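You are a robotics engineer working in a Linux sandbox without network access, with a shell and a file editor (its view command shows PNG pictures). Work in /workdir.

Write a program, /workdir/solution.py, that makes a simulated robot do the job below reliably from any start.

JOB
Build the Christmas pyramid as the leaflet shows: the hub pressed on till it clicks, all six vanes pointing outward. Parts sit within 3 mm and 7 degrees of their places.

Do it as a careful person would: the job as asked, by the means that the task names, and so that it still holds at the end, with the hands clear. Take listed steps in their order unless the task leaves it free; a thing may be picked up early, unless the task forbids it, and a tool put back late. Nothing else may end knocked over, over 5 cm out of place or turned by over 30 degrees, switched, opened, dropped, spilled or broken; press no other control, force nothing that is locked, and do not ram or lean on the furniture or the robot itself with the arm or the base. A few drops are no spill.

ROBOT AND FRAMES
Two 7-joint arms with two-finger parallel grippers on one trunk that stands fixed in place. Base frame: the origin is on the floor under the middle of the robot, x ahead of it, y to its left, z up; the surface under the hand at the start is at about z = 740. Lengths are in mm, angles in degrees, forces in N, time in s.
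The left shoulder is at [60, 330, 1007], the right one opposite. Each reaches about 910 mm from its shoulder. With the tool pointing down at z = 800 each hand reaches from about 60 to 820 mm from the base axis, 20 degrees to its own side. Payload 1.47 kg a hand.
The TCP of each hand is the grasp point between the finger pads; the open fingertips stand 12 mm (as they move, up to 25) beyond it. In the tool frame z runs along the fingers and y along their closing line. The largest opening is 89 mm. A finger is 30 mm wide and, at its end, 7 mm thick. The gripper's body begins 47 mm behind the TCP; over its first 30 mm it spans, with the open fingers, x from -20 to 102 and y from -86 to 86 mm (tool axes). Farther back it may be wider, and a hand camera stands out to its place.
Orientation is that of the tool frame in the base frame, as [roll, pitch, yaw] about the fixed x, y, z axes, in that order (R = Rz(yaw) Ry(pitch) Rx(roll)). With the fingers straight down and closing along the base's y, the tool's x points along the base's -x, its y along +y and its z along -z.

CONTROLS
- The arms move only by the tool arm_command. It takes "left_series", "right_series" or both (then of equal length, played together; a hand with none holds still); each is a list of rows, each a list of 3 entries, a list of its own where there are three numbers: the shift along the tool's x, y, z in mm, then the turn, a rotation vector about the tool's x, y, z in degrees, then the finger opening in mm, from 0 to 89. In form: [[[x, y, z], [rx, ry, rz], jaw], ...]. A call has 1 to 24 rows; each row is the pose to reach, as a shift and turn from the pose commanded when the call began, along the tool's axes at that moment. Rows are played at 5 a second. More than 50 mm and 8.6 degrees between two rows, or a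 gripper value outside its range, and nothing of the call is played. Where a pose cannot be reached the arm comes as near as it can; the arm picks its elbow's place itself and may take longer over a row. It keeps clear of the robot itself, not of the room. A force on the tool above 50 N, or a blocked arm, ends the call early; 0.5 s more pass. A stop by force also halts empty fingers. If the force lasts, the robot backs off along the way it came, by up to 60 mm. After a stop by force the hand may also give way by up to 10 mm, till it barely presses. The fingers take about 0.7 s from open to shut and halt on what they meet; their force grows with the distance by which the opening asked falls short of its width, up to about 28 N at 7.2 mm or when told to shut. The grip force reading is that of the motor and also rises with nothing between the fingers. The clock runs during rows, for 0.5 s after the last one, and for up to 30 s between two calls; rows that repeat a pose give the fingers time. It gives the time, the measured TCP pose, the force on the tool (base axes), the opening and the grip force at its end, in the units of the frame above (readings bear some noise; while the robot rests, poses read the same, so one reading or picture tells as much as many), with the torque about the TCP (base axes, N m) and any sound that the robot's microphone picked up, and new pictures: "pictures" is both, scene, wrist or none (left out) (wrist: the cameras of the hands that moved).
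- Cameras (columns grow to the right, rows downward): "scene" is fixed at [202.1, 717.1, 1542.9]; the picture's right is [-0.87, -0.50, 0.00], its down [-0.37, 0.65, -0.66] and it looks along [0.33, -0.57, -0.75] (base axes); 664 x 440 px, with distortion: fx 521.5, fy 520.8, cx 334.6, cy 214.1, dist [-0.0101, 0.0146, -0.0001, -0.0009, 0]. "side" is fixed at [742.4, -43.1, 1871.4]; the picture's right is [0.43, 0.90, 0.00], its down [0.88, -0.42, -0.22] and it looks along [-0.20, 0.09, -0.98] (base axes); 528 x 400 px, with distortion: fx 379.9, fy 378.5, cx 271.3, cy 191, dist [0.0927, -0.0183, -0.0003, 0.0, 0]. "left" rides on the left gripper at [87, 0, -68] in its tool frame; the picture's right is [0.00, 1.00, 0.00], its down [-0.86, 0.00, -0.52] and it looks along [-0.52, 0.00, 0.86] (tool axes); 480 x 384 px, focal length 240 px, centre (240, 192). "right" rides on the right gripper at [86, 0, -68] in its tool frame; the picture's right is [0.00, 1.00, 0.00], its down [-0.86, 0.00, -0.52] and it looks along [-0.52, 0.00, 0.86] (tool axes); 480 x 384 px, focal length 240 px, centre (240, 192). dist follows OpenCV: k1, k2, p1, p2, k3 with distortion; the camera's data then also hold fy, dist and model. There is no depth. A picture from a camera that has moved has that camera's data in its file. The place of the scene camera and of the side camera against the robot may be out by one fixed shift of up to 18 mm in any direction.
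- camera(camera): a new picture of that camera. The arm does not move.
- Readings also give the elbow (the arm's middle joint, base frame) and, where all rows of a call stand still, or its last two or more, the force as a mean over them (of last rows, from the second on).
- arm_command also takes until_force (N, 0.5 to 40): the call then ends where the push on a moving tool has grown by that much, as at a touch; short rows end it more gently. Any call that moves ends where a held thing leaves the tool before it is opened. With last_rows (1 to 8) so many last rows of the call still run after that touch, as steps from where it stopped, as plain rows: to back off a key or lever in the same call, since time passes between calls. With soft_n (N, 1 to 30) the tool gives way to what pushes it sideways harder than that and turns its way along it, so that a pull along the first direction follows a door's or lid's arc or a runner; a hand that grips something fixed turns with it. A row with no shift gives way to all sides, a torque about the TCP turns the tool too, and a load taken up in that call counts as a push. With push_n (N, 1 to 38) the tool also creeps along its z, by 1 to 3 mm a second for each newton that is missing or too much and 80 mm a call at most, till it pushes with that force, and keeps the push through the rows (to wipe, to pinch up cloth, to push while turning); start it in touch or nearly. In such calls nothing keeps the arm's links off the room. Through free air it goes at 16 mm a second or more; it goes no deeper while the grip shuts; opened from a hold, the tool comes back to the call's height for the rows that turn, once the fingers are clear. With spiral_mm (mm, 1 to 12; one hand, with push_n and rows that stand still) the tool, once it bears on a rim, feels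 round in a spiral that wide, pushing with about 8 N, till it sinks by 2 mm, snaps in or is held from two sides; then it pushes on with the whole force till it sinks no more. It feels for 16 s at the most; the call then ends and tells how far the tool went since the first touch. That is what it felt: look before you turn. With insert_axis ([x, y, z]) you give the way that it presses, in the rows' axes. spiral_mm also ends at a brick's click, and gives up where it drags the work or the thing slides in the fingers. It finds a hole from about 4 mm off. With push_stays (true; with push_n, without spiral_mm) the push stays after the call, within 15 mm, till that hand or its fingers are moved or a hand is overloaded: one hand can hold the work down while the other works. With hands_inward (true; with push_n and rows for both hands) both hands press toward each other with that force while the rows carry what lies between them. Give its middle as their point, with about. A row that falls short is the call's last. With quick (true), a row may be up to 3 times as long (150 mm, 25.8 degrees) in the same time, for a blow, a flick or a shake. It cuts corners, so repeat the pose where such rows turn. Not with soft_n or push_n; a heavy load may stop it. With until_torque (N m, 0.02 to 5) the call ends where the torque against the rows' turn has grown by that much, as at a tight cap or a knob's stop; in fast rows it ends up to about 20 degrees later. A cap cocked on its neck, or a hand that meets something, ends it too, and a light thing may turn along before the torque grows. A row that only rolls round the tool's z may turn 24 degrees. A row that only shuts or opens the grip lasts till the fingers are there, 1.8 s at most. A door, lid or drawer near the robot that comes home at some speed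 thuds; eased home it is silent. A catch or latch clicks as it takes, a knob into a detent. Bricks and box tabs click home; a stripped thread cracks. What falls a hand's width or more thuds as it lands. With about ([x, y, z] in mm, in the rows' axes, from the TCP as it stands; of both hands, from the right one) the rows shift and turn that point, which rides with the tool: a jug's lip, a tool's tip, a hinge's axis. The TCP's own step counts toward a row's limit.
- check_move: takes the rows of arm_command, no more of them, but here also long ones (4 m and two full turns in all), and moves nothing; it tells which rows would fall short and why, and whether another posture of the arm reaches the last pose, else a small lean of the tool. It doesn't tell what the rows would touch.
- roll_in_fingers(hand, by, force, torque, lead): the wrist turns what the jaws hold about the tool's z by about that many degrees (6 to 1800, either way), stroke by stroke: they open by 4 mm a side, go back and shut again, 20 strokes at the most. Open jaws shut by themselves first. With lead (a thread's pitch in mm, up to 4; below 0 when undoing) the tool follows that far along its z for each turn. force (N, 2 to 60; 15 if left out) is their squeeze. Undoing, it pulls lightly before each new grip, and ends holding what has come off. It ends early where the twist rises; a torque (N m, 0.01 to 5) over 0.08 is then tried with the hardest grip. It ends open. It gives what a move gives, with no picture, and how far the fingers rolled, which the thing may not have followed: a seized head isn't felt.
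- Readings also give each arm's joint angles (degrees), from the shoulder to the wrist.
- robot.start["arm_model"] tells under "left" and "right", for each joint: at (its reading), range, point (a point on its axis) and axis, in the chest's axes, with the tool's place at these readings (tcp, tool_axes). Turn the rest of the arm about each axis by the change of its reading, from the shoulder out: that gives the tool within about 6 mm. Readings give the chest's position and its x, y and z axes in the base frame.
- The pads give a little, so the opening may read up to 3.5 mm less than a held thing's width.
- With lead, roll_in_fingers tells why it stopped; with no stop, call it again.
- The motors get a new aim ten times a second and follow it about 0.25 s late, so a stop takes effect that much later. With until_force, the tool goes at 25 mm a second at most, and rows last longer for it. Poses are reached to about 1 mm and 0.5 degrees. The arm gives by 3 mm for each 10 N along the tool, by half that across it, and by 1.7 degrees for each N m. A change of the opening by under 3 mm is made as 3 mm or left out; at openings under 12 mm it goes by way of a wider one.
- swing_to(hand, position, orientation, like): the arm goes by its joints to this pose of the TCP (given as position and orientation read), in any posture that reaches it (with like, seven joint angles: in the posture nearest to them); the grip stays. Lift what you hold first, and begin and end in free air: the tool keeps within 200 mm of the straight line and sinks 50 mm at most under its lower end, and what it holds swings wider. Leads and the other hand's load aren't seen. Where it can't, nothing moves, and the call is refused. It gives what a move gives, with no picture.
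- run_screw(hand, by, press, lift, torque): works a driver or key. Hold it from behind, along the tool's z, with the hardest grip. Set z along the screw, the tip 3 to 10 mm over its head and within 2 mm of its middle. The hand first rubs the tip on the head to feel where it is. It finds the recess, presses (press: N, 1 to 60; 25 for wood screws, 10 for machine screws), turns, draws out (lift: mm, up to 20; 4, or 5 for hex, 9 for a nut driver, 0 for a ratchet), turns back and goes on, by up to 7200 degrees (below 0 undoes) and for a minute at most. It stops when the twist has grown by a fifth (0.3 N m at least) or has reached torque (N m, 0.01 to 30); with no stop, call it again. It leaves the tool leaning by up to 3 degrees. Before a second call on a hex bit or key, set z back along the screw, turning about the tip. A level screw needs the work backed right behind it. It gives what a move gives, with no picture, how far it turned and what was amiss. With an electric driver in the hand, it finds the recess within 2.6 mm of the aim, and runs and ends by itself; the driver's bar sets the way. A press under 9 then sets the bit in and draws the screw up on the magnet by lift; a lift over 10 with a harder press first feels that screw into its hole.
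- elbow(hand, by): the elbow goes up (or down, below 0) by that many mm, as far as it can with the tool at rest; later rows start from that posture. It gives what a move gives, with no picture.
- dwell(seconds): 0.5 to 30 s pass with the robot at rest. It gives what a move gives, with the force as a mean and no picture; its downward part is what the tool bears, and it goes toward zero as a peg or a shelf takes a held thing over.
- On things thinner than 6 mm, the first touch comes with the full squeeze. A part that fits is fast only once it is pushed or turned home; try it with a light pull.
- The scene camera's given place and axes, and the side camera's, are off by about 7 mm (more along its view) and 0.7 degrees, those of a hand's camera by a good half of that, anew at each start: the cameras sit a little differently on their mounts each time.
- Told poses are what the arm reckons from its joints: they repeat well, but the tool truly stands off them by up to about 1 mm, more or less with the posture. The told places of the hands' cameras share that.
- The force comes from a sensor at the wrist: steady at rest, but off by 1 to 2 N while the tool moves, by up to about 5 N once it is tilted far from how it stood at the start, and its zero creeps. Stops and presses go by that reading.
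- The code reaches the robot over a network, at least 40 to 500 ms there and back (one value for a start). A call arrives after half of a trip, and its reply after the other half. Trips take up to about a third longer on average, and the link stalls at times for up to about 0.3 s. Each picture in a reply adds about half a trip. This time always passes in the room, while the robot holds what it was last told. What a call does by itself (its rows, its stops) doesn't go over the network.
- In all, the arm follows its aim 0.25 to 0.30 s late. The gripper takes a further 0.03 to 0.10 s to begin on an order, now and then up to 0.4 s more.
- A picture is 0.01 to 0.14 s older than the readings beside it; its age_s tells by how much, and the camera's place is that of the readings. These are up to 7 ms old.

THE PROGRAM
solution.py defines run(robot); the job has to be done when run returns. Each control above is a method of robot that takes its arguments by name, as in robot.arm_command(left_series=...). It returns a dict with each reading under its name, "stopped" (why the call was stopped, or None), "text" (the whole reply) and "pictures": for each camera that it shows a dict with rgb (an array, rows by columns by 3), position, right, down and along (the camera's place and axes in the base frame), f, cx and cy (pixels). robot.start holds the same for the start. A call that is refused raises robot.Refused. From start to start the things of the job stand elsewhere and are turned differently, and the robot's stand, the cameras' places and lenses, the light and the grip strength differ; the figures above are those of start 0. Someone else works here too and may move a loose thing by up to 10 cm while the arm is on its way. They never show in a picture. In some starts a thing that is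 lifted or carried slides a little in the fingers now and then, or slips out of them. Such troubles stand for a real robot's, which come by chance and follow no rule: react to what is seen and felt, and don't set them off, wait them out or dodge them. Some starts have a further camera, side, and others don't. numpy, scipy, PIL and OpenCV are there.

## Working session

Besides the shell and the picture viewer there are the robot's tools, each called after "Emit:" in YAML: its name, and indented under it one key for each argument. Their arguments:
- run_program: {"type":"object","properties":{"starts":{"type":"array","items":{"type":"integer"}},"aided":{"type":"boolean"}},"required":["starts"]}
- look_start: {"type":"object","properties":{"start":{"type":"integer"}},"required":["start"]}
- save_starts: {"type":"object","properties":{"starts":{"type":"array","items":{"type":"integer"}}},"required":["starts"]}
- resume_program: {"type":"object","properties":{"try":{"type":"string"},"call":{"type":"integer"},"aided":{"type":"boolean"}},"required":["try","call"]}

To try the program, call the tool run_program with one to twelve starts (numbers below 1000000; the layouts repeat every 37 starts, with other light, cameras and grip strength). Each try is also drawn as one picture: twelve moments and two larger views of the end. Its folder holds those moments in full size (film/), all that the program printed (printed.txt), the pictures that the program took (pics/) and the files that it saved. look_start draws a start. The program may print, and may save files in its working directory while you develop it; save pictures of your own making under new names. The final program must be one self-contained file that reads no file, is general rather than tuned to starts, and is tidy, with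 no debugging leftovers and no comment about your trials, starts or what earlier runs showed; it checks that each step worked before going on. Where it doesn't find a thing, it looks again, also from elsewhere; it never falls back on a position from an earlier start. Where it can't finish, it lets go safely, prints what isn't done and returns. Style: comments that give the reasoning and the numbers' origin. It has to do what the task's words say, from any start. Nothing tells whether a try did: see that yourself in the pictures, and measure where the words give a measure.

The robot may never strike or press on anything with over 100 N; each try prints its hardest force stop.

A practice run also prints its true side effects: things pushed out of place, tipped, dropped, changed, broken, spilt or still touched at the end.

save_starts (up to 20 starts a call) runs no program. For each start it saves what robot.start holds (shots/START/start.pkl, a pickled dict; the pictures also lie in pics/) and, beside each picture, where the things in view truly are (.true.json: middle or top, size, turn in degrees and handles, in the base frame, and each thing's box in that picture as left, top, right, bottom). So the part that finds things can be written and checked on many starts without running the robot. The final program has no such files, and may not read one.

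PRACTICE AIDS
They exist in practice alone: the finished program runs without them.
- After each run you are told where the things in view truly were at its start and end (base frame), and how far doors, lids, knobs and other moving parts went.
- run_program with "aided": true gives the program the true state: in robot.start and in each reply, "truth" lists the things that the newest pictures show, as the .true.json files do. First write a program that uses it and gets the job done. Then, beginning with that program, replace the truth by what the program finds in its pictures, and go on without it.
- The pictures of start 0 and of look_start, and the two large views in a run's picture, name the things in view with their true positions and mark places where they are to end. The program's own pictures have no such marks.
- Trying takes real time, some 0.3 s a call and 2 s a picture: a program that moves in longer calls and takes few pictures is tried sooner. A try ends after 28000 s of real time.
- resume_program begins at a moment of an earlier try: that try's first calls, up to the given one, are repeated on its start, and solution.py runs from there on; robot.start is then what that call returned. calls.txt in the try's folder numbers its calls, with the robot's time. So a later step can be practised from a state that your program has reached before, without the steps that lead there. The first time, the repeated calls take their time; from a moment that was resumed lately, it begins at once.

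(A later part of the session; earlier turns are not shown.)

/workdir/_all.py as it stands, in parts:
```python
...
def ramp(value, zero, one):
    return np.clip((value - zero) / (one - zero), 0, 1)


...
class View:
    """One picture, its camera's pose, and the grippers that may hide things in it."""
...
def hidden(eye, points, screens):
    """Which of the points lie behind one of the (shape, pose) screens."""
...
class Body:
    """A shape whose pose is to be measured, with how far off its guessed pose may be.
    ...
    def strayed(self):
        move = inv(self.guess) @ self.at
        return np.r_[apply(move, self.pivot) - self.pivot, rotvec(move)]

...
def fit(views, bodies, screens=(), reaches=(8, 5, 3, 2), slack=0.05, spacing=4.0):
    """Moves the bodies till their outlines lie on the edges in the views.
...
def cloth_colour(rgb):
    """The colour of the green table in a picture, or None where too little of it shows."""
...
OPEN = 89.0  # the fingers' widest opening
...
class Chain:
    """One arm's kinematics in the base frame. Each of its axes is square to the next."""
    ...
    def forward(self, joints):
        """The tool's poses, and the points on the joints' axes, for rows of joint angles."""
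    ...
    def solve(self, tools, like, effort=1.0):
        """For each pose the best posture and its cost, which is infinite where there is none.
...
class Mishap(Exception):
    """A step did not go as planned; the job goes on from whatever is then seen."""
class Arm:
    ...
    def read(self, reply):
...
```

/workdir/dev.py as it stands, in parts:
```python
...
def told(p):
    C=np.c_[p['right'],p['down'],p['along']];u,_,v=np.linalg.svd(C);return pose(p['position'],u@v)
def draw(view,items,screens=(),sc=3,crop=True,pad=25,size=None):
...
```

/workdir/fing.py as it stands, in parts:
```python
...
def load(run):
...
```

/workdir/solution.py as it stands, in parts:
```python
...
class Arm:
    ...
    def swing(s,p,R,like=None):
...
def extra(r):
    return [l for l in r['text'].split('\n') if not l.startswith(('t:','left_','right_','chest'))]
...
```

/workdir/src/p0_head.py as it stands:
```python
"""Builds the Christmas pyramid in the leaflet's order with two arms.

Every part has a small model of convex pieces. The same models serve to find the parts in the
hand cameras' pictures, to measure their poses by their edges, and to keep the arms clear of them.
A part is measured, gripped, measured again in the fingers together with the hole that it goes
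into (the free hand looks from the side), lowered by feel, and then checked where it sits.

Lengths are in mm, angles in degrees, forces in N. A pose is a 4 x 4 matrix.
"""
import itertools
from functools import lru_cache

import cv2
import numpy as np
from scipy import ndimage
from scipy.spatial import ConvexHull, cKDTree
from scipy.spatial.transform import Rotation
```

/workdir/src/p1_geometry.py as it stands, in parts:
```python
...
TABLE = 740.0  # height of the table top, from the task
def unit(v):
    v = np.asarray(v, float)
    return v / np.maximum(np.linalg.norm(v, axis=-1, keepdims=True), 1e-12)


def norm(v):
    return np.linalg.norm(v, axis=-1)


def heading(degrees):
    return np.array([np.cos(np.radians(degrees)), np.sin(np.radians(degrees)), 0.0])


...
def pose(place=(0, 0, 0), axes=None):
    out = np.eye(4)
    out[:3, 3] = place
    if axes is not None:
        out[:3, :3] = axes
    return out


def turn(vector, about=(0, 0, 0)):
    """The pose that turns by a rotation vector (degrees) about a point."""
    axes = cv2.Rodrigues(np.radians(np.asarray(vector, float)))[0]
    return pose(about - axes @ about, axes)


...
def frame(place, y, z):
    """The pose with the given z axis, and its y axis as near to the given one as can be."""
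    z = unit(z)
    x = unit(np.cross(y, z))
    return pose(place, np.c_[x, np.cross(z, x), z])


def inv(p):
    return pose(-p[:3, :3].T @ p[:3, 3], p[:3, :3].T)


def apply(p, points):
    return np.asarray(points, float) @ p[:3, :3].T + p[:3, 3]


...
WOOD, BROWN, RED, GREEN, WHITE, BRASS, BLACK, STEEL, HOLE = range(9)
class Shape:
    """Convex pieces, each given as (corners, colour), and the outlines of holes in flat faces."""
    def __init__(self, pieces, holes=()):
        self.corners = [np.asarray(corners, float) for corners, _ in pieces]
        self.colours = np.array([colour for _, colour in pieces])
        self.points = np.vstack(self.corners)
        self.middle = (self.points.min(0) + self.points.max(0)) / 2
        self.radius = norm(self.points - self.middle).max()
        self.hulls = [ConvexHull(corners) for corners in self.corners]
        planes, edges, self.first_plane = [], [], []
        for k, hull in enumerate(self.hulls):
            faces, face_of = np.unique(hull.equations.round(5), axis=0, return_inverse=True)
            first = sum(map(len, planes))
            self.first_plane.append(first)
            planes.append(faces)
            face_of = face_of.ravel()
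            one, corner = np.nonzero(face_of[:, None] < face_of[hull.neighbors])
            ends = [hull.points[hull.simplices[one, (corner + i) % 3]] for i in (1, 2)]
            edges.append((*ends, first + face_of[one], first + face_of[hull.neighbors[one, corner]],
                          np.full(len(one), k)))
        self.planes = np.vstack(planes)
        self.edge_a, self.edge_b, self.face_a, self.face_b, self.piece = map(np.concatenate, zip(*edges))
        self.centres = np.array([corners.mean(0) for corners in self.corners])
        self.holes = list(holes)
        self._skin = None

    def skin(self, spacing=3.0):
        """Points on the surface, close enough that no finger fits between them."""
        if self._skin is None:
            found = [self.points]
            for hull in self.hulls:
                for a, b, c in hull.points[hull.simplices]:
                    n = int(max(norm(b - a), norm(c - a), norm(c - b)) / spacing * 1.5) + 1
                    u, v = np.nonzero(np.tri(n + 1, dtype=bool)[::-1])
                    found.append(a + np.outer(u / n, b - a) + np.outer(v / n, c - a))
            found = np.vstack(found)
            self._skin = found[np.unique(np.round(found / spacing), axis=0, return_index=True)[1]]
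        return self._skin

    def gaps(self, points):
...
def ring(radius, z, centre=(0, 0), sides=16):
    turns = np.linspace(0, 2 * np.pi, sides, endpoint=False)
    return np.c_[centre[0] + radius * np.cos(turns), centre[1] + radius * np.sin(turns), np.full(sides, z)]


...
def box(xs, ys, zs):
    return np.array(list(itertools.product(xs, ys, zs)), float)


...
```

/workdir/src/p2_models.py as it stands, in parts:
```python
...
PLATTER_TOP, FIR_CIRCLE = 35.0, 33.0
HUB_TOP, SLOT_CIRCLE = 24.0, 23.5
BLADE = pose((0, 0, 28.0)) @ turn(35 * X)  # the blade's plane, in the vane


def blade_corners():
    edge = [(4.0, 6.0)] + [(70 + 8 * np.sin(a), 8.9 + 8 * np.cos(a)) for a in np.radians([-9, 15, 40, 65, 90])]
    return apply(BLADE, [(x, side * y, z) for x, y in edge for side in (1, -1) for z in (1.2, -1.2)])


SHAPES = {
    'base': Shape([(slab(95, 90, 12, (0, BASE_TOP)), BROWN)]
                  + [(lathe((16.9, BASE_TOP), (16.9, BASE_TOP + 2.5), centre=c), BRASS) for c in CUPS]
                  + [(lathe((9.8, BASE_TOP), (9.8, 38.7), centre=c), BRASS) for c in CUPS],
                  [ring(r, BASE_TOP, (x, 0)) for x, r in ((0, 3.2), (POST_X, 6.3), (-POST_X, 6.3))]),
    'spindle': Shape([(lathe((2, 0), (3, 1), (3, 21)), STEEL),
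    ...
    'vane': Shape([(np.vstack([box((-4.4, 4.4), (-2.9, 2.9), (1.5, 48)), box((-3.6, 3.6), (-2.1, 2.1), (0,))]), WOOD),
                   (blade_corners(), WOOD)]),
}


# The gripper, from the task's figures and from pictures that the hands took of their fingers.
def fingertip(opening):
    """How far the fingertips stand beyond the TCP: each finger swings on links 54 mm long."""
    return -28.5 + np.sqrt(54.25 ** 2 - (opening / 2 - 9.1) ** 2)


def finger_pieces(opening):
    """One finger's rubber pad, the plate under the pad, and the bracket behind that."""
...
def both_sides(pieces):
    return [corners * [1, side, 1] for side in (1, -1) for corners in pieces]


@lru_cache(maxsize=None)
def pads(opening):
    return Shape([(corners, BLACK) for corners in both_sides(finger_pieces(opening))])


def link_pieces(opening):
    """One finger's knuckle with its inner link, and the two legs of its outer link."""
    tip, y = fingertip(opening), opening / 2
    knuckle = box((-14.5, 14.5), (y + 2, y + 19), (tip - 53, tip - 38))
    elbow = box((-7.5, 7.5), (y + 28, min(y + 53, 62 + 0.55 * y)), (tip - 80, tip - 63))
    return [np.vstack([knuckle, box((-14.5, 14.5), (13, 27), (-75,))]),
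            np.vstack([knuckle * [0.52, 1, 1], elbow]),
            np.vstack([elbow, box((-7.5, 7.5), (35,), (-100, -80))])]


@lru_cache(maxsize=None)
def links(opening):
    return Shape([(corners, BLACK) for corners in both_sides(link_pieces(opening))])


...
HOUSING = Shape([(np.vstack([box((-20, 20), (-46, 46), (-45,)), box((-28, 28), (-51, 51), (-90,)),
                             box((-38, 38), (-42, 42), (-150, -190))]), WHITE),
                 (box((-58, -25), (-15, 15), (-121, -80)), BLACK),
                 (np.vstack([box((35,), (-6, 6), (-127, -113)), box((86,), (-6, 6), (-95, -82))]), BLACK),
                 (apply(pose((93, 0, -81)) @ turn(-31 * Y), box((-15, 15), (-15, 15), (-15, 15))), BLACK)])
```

View /workdir/v/a.png

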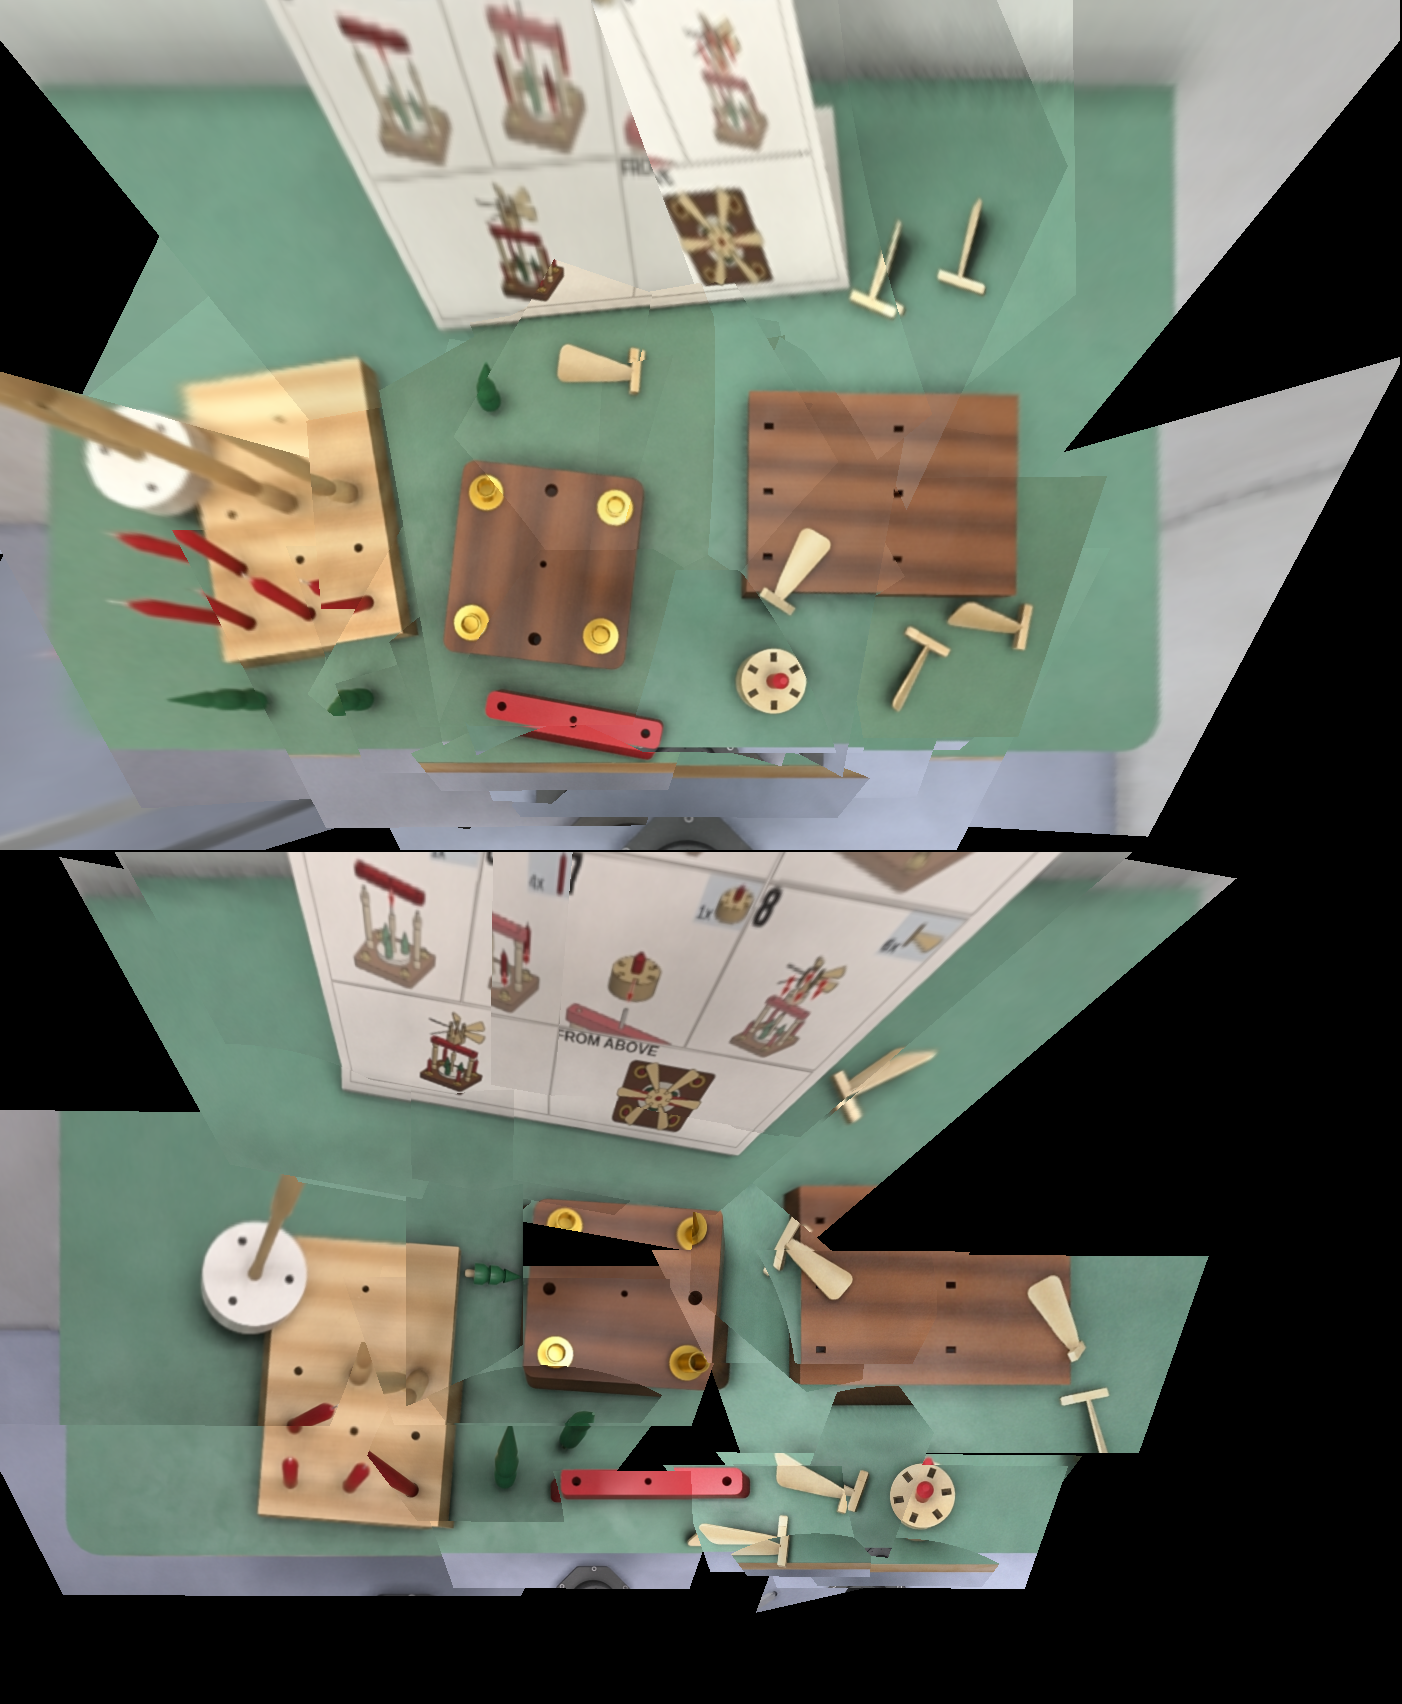

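```bash
cd /workdir; python - <<'E'
s=open('src/p2_models.py').read()
s=s.replace("""                   (blade_corners(), WOOD)]),
}""","""                   (blade_corners(), WOOD)]),
    'light board': Shape([(box((-140, 140), (-90, 90), (0, BOARD_TOP)), WOOD)]),
    'dark board': Shape([(box((-135, 135), (-100, 100), (0, BOARD_TOP)), BROWN)]),
    # An A3 sheet that leans back by 30 degrees, and the foot behind it.
    'leaflet': Shape([(np.vstack([box((0, 5), (-210, 210), (0, 7)), box((148, 153), (-210, 210), (265,))]), WHITE),
                      (box((0, 190), (-210, 210), (0, 3)), WHITE)]),
}
SLABS = ('base', 'light board', 'dark board', 'leaflet')""")
s=s.replace("HUB_TOP, SLOT_CIRCLE = 24.0, 23.5\n","HUB_TOP, SLOT_CIRCLE = 24.0, 23.5\nBOARD_TOP = 20.0\n")
s+='''

@lru_cache(maxsize=None)
def half_hand(opening):
    """The housing and one finger: the gripper is alike on both sides of its middle plane."""
    return Shape([(corners, BLACK) for corners in (*finger_pieces(opening), *link_pieces(opening), *HOUSING.corners)])


@lru_cache(maxsize=None)
def hand_corners(opening):
    """The gripper's corners, and how much farther than the fingertips each is to keep off."""
    corners = np.vstack(both_sides([half_hand(opening).points]))
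    return corners, 4 * ramp(fingertip(opening) - corners[:, 2], 25, 60)

'''
open('src/p2_models.py','w').write(s)
s=open('src/p1_geometry.py').read()
s=s.replace('''    def skin(self, spacing=3.0):
        """Points on the surface, close enough that no finger fits between them."""
        if self._skin is None:
            found = [self.points]
            for hull in self.hulls:
                for a, b, c in hull.points[hull.simplices]:
                    n = int(max(norm(b - a), norm(c - a), norm(c - b)) / spacing * 1.5) + 1
                    u, v = np.nonzero(np.tri(n + 1, dtype=bool)[::-1])
                    found.append(a + np.outer(u / n, b - a) + np.outer(v / n, c - a))
            found = np.vstack(found)
            self._skin = found[np.unique(np.round(found / spacing), axis=0, return_index=True)[1]]
        return self._skin
''','''    @cached_property
    def skin(self):
        """Points on the surface, close enough that no finger fits between them."""
        spacing = 6.0 if self.radius > 120 else 2.5
        found = [self.points]
        for hull in self.hulls:
            for a, b, c in hull.points[hull.simplices]:
                n = int(max(norm(b - a), norm(c - a), norm(c - b)) / spacing * 1.5) + 1
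                u, v = np.nonzero(np.tri(n + 1, dtype=bool)[::-1])
                found.append(a + np.outer(u / n, b - a) + np.outer(v / n, c - a))
        found = np.vstack(found)
        return found[np.unique(np.round(found / spacing), axis=0, return_index=True)[1]]
''').replace("        self._skin = None\n","")
open('src/p1_geometry.py','w').write(s)
s=open('src/p0_head.py').read().replace("import lru_cache","import cached_property, lru_cache");open('src/p0_head.py','w').write(s)
E
cat > src/p5_motion.py <<'E'

# ---------------------------------------------------------------------------------------------
# Keeping clear
# ---------------------------------------------------------------------------------------------

ROOMY = 20.0  # gaps beyond this are not told apart
ARMS_APART = 25.0  # least gap between the balls of the two arms


class Thing:
    """A thing on the table, where it is believed to be, and the views that showed it there."""

    def __init__(self, kind, at, views=()):
        self.kind, self.shape, self.at = kind, SHAPES[kind], at
        self.views = list(views)
        self.seat = None  # set once it is built in

    @property
    def middle(self):
        return apply(self.at, self.shape.middle)


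class Obstacles:
    """Some things as they stand now, with the table, and the wall behind it at x = `wall`."""

    def __init__(self, things, wall, lowest=TABLE):
        self.wall, self.lowest = wall, lowest
        self.points = np.vstack([apply(thing.at, thing.shape.skin) for thing in things] + [np.zeros((1, 3))])
        self.tree = cKDTree(self.points)
        self.slabs = [(Shape([(thing.shape.corners[0], WOOD)]), thing.at) for thing in things if thing.kind in SLABS]

    def flat_gaps(self, points):
        """Each point's distance from the table, the wall, and the faces of the large things."""
        flat = points.reshape(-1, 3)
        gaps = np.minimum(flat[:, 2] - self.lowest, self.wall - flat[:, 0])
        for shape, at in self.slabs:
            local = apply(inv(at), flat)
            near = ((local > shape.points.min(0) - ROOMY) & (local < shape.points.max(0) + ROOMY)).all(1)
            gaps[near] = np.minimum(gaps[near], shape.gaps(local[near])[:, 0])
        return gaps.reshape(points.shape[:-1])

    def hand_gap(self, tool, opening):
        """How far the gripper is from everything. Its body counts as 4 mm larger than its fingers."""
        shape, (corners, extra) = half_hand(round(opening)), hand_corners(round(opening))
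        gap = min((self.flat_gaps(apply(tool, corners)) - extra).min(), ROOMY)
        local = apply(inv(tool), self.points[self.points @ tool[:3, 2] < tool[:3, 3] @ tool[:3, 2] + 26 + gap])
        local[:, 1] = np.abs(local[:, 1])
        local = local[((local > shape.points.min(0) - gap - 4) & (local < shape.points.max(0) + gap + 4)).all(1)]
        if len(local):
            gap = min(gap, (shape.gaps(local).min(1) - 4 * ramp(fingertip(opening) - local[:, 2], 25, 60)).min())
        return gap

    def ball_gaps(self, balls):
        near = self.tree.query(balls[..., :3], distance_upper_bound=balls[..., 3].max() + ROOMY)[0]
        return np.minimum(np.minimum(near, self.flat_gaps(balls[..., :3])) - balls[..., 3], ROOMY)

    def load_gap(self, thing, at):
        points = apply(at, thing.shape.skin[::3])
        return min(self.tree.query(points, distance_upper_bound=ROOMY)[0].min(), self.flat_gaps(points).min())


def arm_gaps(balls, others):
    """The gap between each posture's balls and the other arm's."""
    others = others.reshape(-1, 4)
    return (norm(balls[:, :, None, :3] - others[:, :3]) - balls[:, :, None, 3] - others[:, 3]).min((1, 2))


class Mover:
    """Both arms among the things: it finds clear ways for them, and places to look from."""

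    def __init__(self, robot):
        self.robot = robot
        self.arms = [Arm(robot, side) for side in ('left', 'right')]
        self.things, self.cloth = [], None
        # Until the table has been seen, the hands stay over the tallest part and before the leaflet.
        self.wall, self.lowest = 800.0, TABLE + 210

    def other(self, arm):
        return self.arms[arm is self.arms[0]]

    def obstacles(self, *without):
        held = [arm.held for arm in self.arms]
        return Obstacles([thing for thing in self.things if thing not in (*without, *held)], self.wall, self.lowest)

    def gaps_along(self, arm, tools, balls, obstacles):
        """The least gap of the arm, its hand and its load at each step of a way."""
        rough = obstacles.ball_gaps(balls)
        gaps = rough[:, :-6].min(1) + 8  # the balls are some 8 mm larger than the links
        for k, tool in enumerate(tools):
            if rough[k, -6:].min() < ROOMY:
                gaps[k] = min(gaps[k], obstacles.hand_gap(tool, arm.width))
            if arm.held:
                gaps[k] = min(gaps[k], obstacles.load_gap(arm.held, tool @ arm.in_hand))
        return gaps

    def swing_is_clear(self, arm, first, last, obstacles):
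        """Whether the arm may go from one posture to the other with all joints turning evenly."""
        way = np.linspace(first, last, int(np.abs(last - first) @ (1, 1, 1, 1, .5, .5, .3) / 2.5) + 2)
        tools, balls = arm.chain.forward(way)[0], arm.chain.balls(way)
        others = self.other(arm).chain.balls(self.other(arm).joints)
        apart_by = arm_gaps(balls, others)
        # The trunk lies behind x = 150 and under the shoulders' height plus 150.
        at_trunk = (balls[:, 6:, 0] - balls[:, 6:, 3] < 130) & (balls[:, 6:, 2] - balls[:, 6:, 3] < 1160)
        if apart_by.min() < min(ARMS_APART, apart_by[0] - 1) or at_trunk[1:].any():
            return False
        if tools[:, 2, 3].min() < tools[[0, -1], 2, 3].min() - 35:  # swing_to allows 50
            return False
        gaps = self.gaps_along(arm, tools, balls, obstacles)
        # The gap has to open as the tool leaves either end.
        needed = np.minimum(15, np.minimum(*(gaps[k] - 1 + 0.1 * norm(tools[:, :3, 3] - tools[k, :3, 3]) for k in (0, -1))))
        return (gaps >= needed).all()

    def home(self, arm):
        """A posture high over the arm's own side, out of the other's way."""
        side = np.sign(arm.chain.shoulder[1])
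        return arm.chain.solve(frame((400, 470 * side, 1130), heading(90 + 20 * side), 0.25 * X - Z) @ turn(180 * Z),
                               np.zeros(7))[0][0]

    def route(self, arm, goal, obstacles):
        """Postures that lead to the goal: straight there, or by way of higher ones at either end."""
        def raised(joints):
            tool = arm.chain.forward([joints])[0][0]
            inward = unit((arm.chain.shoulder - tool[:3, 3]) * (1, 1, 0))
            shifts = [up * Z + back * inward for up, back in ((60, 0), (130, 15), (220, 50), (300, 110))]
            shifts += [50 * Z - 90 * tool[:3, 2]]
            found, costs = arm.chain.solve([pose(shift) @ tool for shift in shifts], joints, effort=8)
            return list(found[np.isfinite(costs)])

        nodes = [arm.joints, goal, *raised(arm.joints), *raised(goal), self.home(arm)]
        nodes += raised((arm.joints + goal) / 2)
        # Best first; a leg is only checked once it lies on the quickest way that is left.
        queue, reached = [(0.0, 0.0, [0])], set()
        while queue:
            _, spent, way = heapq.heappop(queue)
            here = way[-1]
            if here in reached or (here and not self.swing_is_clear(arm, nodes[way[-2]], nodes[here], obstacles)):
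                continue
            if here == 1:
                return [nodes[k] for k in way[1:]]
            reached.add(here)
            for k in set(range(len(nodes))) - reached:
                more = spent + 60 + np.abs(nodes[k] - nodes[here]).max()
                heapq.heappush(queue, (more + (k != 1) * (60 + np.abs(nodes[k] - goal).max()), more, way + [k]))
        return None

    def travel(self, arm, joints, goal=None):
        """Takes the arm to a posture; the other arm makes way if it has to."""
        way = self.route(arm, joints, self.obstacles())
        if way is None and self.park(self.other(arm)):
            way = self.route(arm, joints, self.obstacles())
        if way is None:
            raise Mishap(f'the {arm.side} arm finds no clear way')
        self.follow(arm, way, goal)

    def follow(self, arm, way, goal=None):
        for leg, joints in enumerate(way):
            # swing_to keeps within 200 mm of the straight line, so a wide arc is taken in parts.
            ends, middle = np.split(arm.chain.forward([arm.joints, joints, *np.linspace(arm.joints, joints, 9)])[0][:, :3, 3], [2])
            parts = 1 + int(norm(middle - np.linspace(*ends, 9)).max() / 140)
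            for k, step in enumerate(np.linspace(arm.joints, joints, parts + 1)[1:]):
                try:
                    arm.swing(step, goal if (leg, k) == (len(way) - 1, parts - 1) else None)
                except self.robot.Refused as refusal:
                    raise Mishap(f'the {arm.side} arm would not swing: {refusal}') from refusal
                if arm.stopped:
                    raise Mishap(f'the {arm.side} arm was stopped on its way: {arm.stopped}')

    def park(self, arm):
        """Sends the arm home. Tells whether it moved."""
        home = self.home(arm)
        way = np.abs(arm.joints - home).max() > 10 and self.route(arm, home, self.obstacles())
        if way:
            self.follow(arm, way)
        return bool(way)

    def make_room(self, arm, postures):
        other = self.other(arm)
        if arm_gaps(arm.chain.balls(postures), other.chain.balls(other.joints)).min() < ARMS_APART + 10:
            self.park(other)

    def view_of(self, arm, picture):
        if self.cloth is None:
            self.cloth = {}
        other = self.other(arm)
        cloth = cloth_colour(picture['rgb'])
        self.cloth[arm] = cloth if cloth is not None else self.cloth.get(arm, picture['rgb'].mean((0, 1)))
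        screens = [*arm.screens(), *other.screens(), (HOUSING, other.at)]
        screens += [(ball(radius - 10), pose(centre)) for *centre, radius in other.chain.balls(other.joints)[0, 2:-6]]
        return View(picture, arm.at @ arm.mount, screens, self.cloth[arm])

    def snap(self, arm):
        return self.view_of(arm, self.robot.camera(camera=arm.side)['pictures'][arm.side])

    def viewpoints(self, arm, eyes, target, costs, sights=None, keep_off=()):
        """Yields postures that look at the target from one of the eyes, the best first.

        `costs` rates the eyes. `sights` are points that nothing should hide; `keep_off` are more
        postures of the other arm to stay clear of.
        """
        other, obstacles = self.other(arm), self.obstacles()
        rolls = np.arange(-180, 180, 45)
        # The gripper shows at the picture's lower edge, so the camera aims 5 degrees under the target.
        tools = np.array([frame(eye, Z + 0.01 * X, target - eye) @ turn(roll * Z) @ turn(-5 * X) @ inv(arm.mount)
                          for eye in eyes for roll in rolls])
        joints, total = arm.chain.solve(tools, arm.joints)
        total = total + np.repeat(costs, len(rolls))
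        others = other.chain.balls([other.joints, *keep_off])
        screens = [(thing.shape, thing.at) for thing in self.things] + [*other.screens(), (HOUSING, other.at)]
        screens += [(ball(radius - 10), pose(centre)) for *centre, radius in others[0, 2:-6]]
        blocked, queue = {}, [(cost, False, k) for k, cost in enumerate(total) if np.isfinite(cost)]
        heapq.heapify(queue)
        while queue:
            cost, rated, k = heapq.heappop(queue)
            eye = k // len(rolls)
            if not rated:
                if eye not in blocked:
                    blocked[eye] = 0 if sights is None else hidden(eyes[eye], sights + 8 * unit(eyes[eye] - sights), screens).mean()
                heapq.heappush(queue, (cost + 5 * blocked[eye], True, k))
                continue
            balls = arm.chain.balls(joints[k])
            if (arm_gaps(balls, others)[0] > ARMS_APART + 5
                    and self.gaps_along(arm, tools[k:k + 1], balls, obstacles)[0] > 16):
                yield cost, joints[k], tools[k]

    def look_from(self, arm, eyes, target, costs, sights=None, keep_off=()):
        """A picture from the best viewpoint that the arm can get to, or None."""
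        obstacles = self.obstacles()
        for _, joints, tool in itertools.islice(self.viewpoints(arm, eyes, target, costs, sights, keep_off), 6):
            way = self.route(arm, joints, obstacles)
            if way:
                self.follow(arm, way, tool)
                return self.snap(arm)
        return None

    def calibrate(self):
        """Finds each hand camera's true place from the outlines of its own fingers at three openings."""
        pictures = {arm: [] for arm in self.arms}
        for opening in (25, 55, OPEN):
            rows = [[[0, 0, 0], [0, 0, 0], opening]] * 2
            reply = self.robot.arm_command(left_series=rows, right_series=rows, pictures='none')
            for arm in self.arms:
                arm.read(reply)
                pictures[arm].append((round(arm.width, 1), self.robot.camera(camera=arm.side)['pictures'][arm.side]))
        for arm, taken in pictures.items():
            told = taken[-1][1]
            guess = inv(arm.at) @ frame(told['position'], told['down'], told['along'])
            views = {View(picture, guess, [(links(width), np.eye(4))], self.view_of(arm, picture).cloth): width
                     for width, picture in taken}
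            fingers = Body(pads(OPEN), np.eye(4), (5, 5, 5, 0.4, 0.4, 0.4))
            fingers.shape_in = lambda view: pads(views[view])
            fit(list(views), [fingers], reaches=(24, 16, 10, 6, 3, 2))
            arm.mount = inv(fingers.at) @ guess
            arm.calibration = fingers
        return [self.view_of(arm, taken[-1][1]) for arm, taken in pictures.items()]

    def survey(self):
        """Pictures of the whole table from 370 mm over it, each arm taking its own side."""
        views = []
        for arm in self.arms:
            side = np.sign(arm.chain.shoulder[1])
            for x, y, ahead in ((600, 110, 130), (380, 110, 30), (380, 450, 30), (620, 430, 130)):
                eye = np.array([x, y * side, TABLE + 370])
                view = self.look_from(arm, [eye], np.array([x + ahead, y * side, TABLE]), [0])
                if view is None and self.park(self.other(arm)):
                    view = self.look_from(arm, [eye], np.array([x + ahead, y * side, TABLE]), [0])
                views += [view] if view else []
        return views

E
python - <<'E'
s=open('/workdir/src/p0_head.py').read().replace("import itertools","import heapq\nimport itertools");open('/workdir/src/p0_head.py','w').write(s)
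s=open('/workdir/src/p2_models.py').read()
s+='''
@lru_cache(maxsize=None)
def ball(radius):
    return Shape([(np.vstack([ring(radius * np.cos(a), radius * np.sin(a), sides=8) for a in (-1.2, -0.4, 0.4, 1.2)]), WHITE)])

'''
open('/workdir/src/p2_models.py','w').write(s)
E
cat > rec.py <<'E'


# ---- development recorder ----
import pickle as _pickle, time as _time, sys as _sys
np.set_printoptions(precision=2, suppress=True, linewidth=200)
class Recorder:
    def __init__(s, robot):
        s.r = robot; s.start = robot.start; s.Refused = robot.Refused; s.f = open('rec.pkl', 'wb'); s.n = 0
        s.put(('start', {}, robot.start))
    def put(s, x):
        n, k, r = x
        if isinstance(r, dict):
            r = dict(r); r['pictures'] = {c: {**p, 'rgb': cv2.imencode('.png', p['rgb'])[1]} for c, p in (r.get('pictures') or {}).items() if c in ('left', 'right')}
        _pickle.dump((n, k, r, _time.process_time()), s.f); s.f.flush()
    def __getattr__(s, name):
        def call(**k):
            s.n += 1
            try: r = getattr(s.r, name)(**k)
            except s.Refused as e:
                s.put((name, k, str(e))); raise
            s.put((name, k, r)); return r
        return call
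_run = run
def run(robot):
    _run(Recorder(robot))
E
cat > mk.sh <<'E'
#!/bin/bash
# usage: mk.sh [extra.py ...]  -> solution.py with the recorder
cd /workdir; cat src/p*.py "$@" rec.py > solution.py; python -m py_compile solution.py
E
chmod +x mk.sh
cat > x_survey.py <<'E'
def run(robot):
    m=Mover(robot);vs=m.calibrate()
    for a in m.arms: print(a.side,a.calibration.strayed(),round(a.calibration.support,2))
    vs+=m.survey()
    print(len(vs))
    _pickle.dump([a.mount for a in m.arms],open('mounts.pkl','wb'))
E
cat > fake.py <<'E'
from dev import *
class Fake:
    class Refused(Exception): pass
    def __init__(s,start):
        s.start=start;s.state={k:v for k,v in start.items() if k not in('pictures','arm_model')};s.ch={a:Chain(start,a) for a in('left','right')};s.n=0;s.t=0;s.verbose=0
    def T(s,a): return pose(s.state[a+'_position'],Rotation.from_euler('xyz',s.state[a+'_orientation'],degrees=True).as_matrix())
    def set(s,a,T,like):
        q,c=s.ch[a].solve(T,like,30)
        if not np.isfinite(c[0]): print('FAKE: unreachable',a,T[:3,3])
        s.state[a+'_position']=T[:3,3].tolist();s.state[a+'_orientation']=Rotation.from_matrix(T[:3,:3]).as_euler('xyz',degrees=True).tolist();s.state[a+'_joint angles']=q[0].tolist()
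    def swing_to(s,hand,position,orientation,like):
        s.t+=max(1.4,np.abs(np.array(like)-s.state[hand+'_joint angles']).max()/45)+.5;s.n+=1
        s.set(hand,pose(position,Rotation.from_euler('xyz',orientation,degrees=True).as_matrix()),like)
        if s.verbose: print('swing',hand,np.round(position),np.round(like))
        return dict(s.state)
    def arm_command(s,**k):
        for a in('left','right'):
            if a+'_series' in k:
                r=k[a+'_series'][-1];s.set(a,s.T(a)@pose(r[0],turn(r[1])[:3,:3]),s.state[a+'_joint angles']);s.state[a+'_width']=r[2];s.t+=len(k[a+'_series'])/5+.8
        s.n+=1
        return dict(s.state)
    def camera(s,camera): s.t+=2;s.n+=1;return dict(pictures={camera:s.start['pictures'][camera]})
E
cat > t3.py <<'E'
from fake import *
for i in(0,1,2):
    r=Fake(pickle.load(open(f'shots/{i}/start.pkl','rb')));r.verbose=i==0;m=Mover(r);t=time.time()
    print(m.home(m.arms[0]),m.home(m.arms[1]))
    print(len(m.survey()),time.time()-t,r.t)
E
python t3.py
```

```text
[-19.91 -31.03  -4.42 122.61   3.48  75.52  -5.  ] [-19.98 -31.06  -4.32 122.63   3.53  75.53  -5.  ]
swing left [ 665.  144. 1028.] [   8.   29.    3.   71.   16.   77. -130.]
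swing left [ 422.  144. 1014.] [  30.   -8.  -14.  119.   20.   78. -125.]
swing left [ 388.  498. 1011.] [ -22.  -12.  -18.  123.   19.   83. -135.]
swing left [ 653.  478. 1016.] [ -29.   21.    5.   87.   32.   69. -130.]
swing right [ 665. -144. 1028.] [   8.   29.    3.   71.   17.   77. -130.]
swing right [ 422. -144. 1014.] [  30.   -8.  -14.  119.   20.   78. -125.]
swing right [ 388. -498. 1011.] [ -22.  -12.  -17.  123.   20.   83. -135.]
swing right [ 653. -478. 1016.] [ -28.   21.    5.   87.   32.   69. -130.]
8 0.22259306907653809 31.199999999999996
[-19.88 -31.1   -4.48 122.63   3.45  75.55  -5.  ] [-19.91 -31.05  -4.42 122.61   3.49  75.54  -5.  ]
8 0.2431652545928955 31.199999999999996
[-19.9  -31.07  -4.45 122.64   3.46  75.54  -5.  ] [-19.93 -31.06  -4.39 122.64   3.5   75.51  -5.  ]
8 0.2936279773712158 31.199999999999996
```

```bash
cd /workdir; ./mk.sh x_survey.py; (for i in $(seq 40); do sleep 5; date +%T; ps -eo pcpu,rss,args --sort=-pcpu | head -4 | cut -c1-150; done > /tmp/ps.log 2>&1 &)
```

```text
(no output)
```

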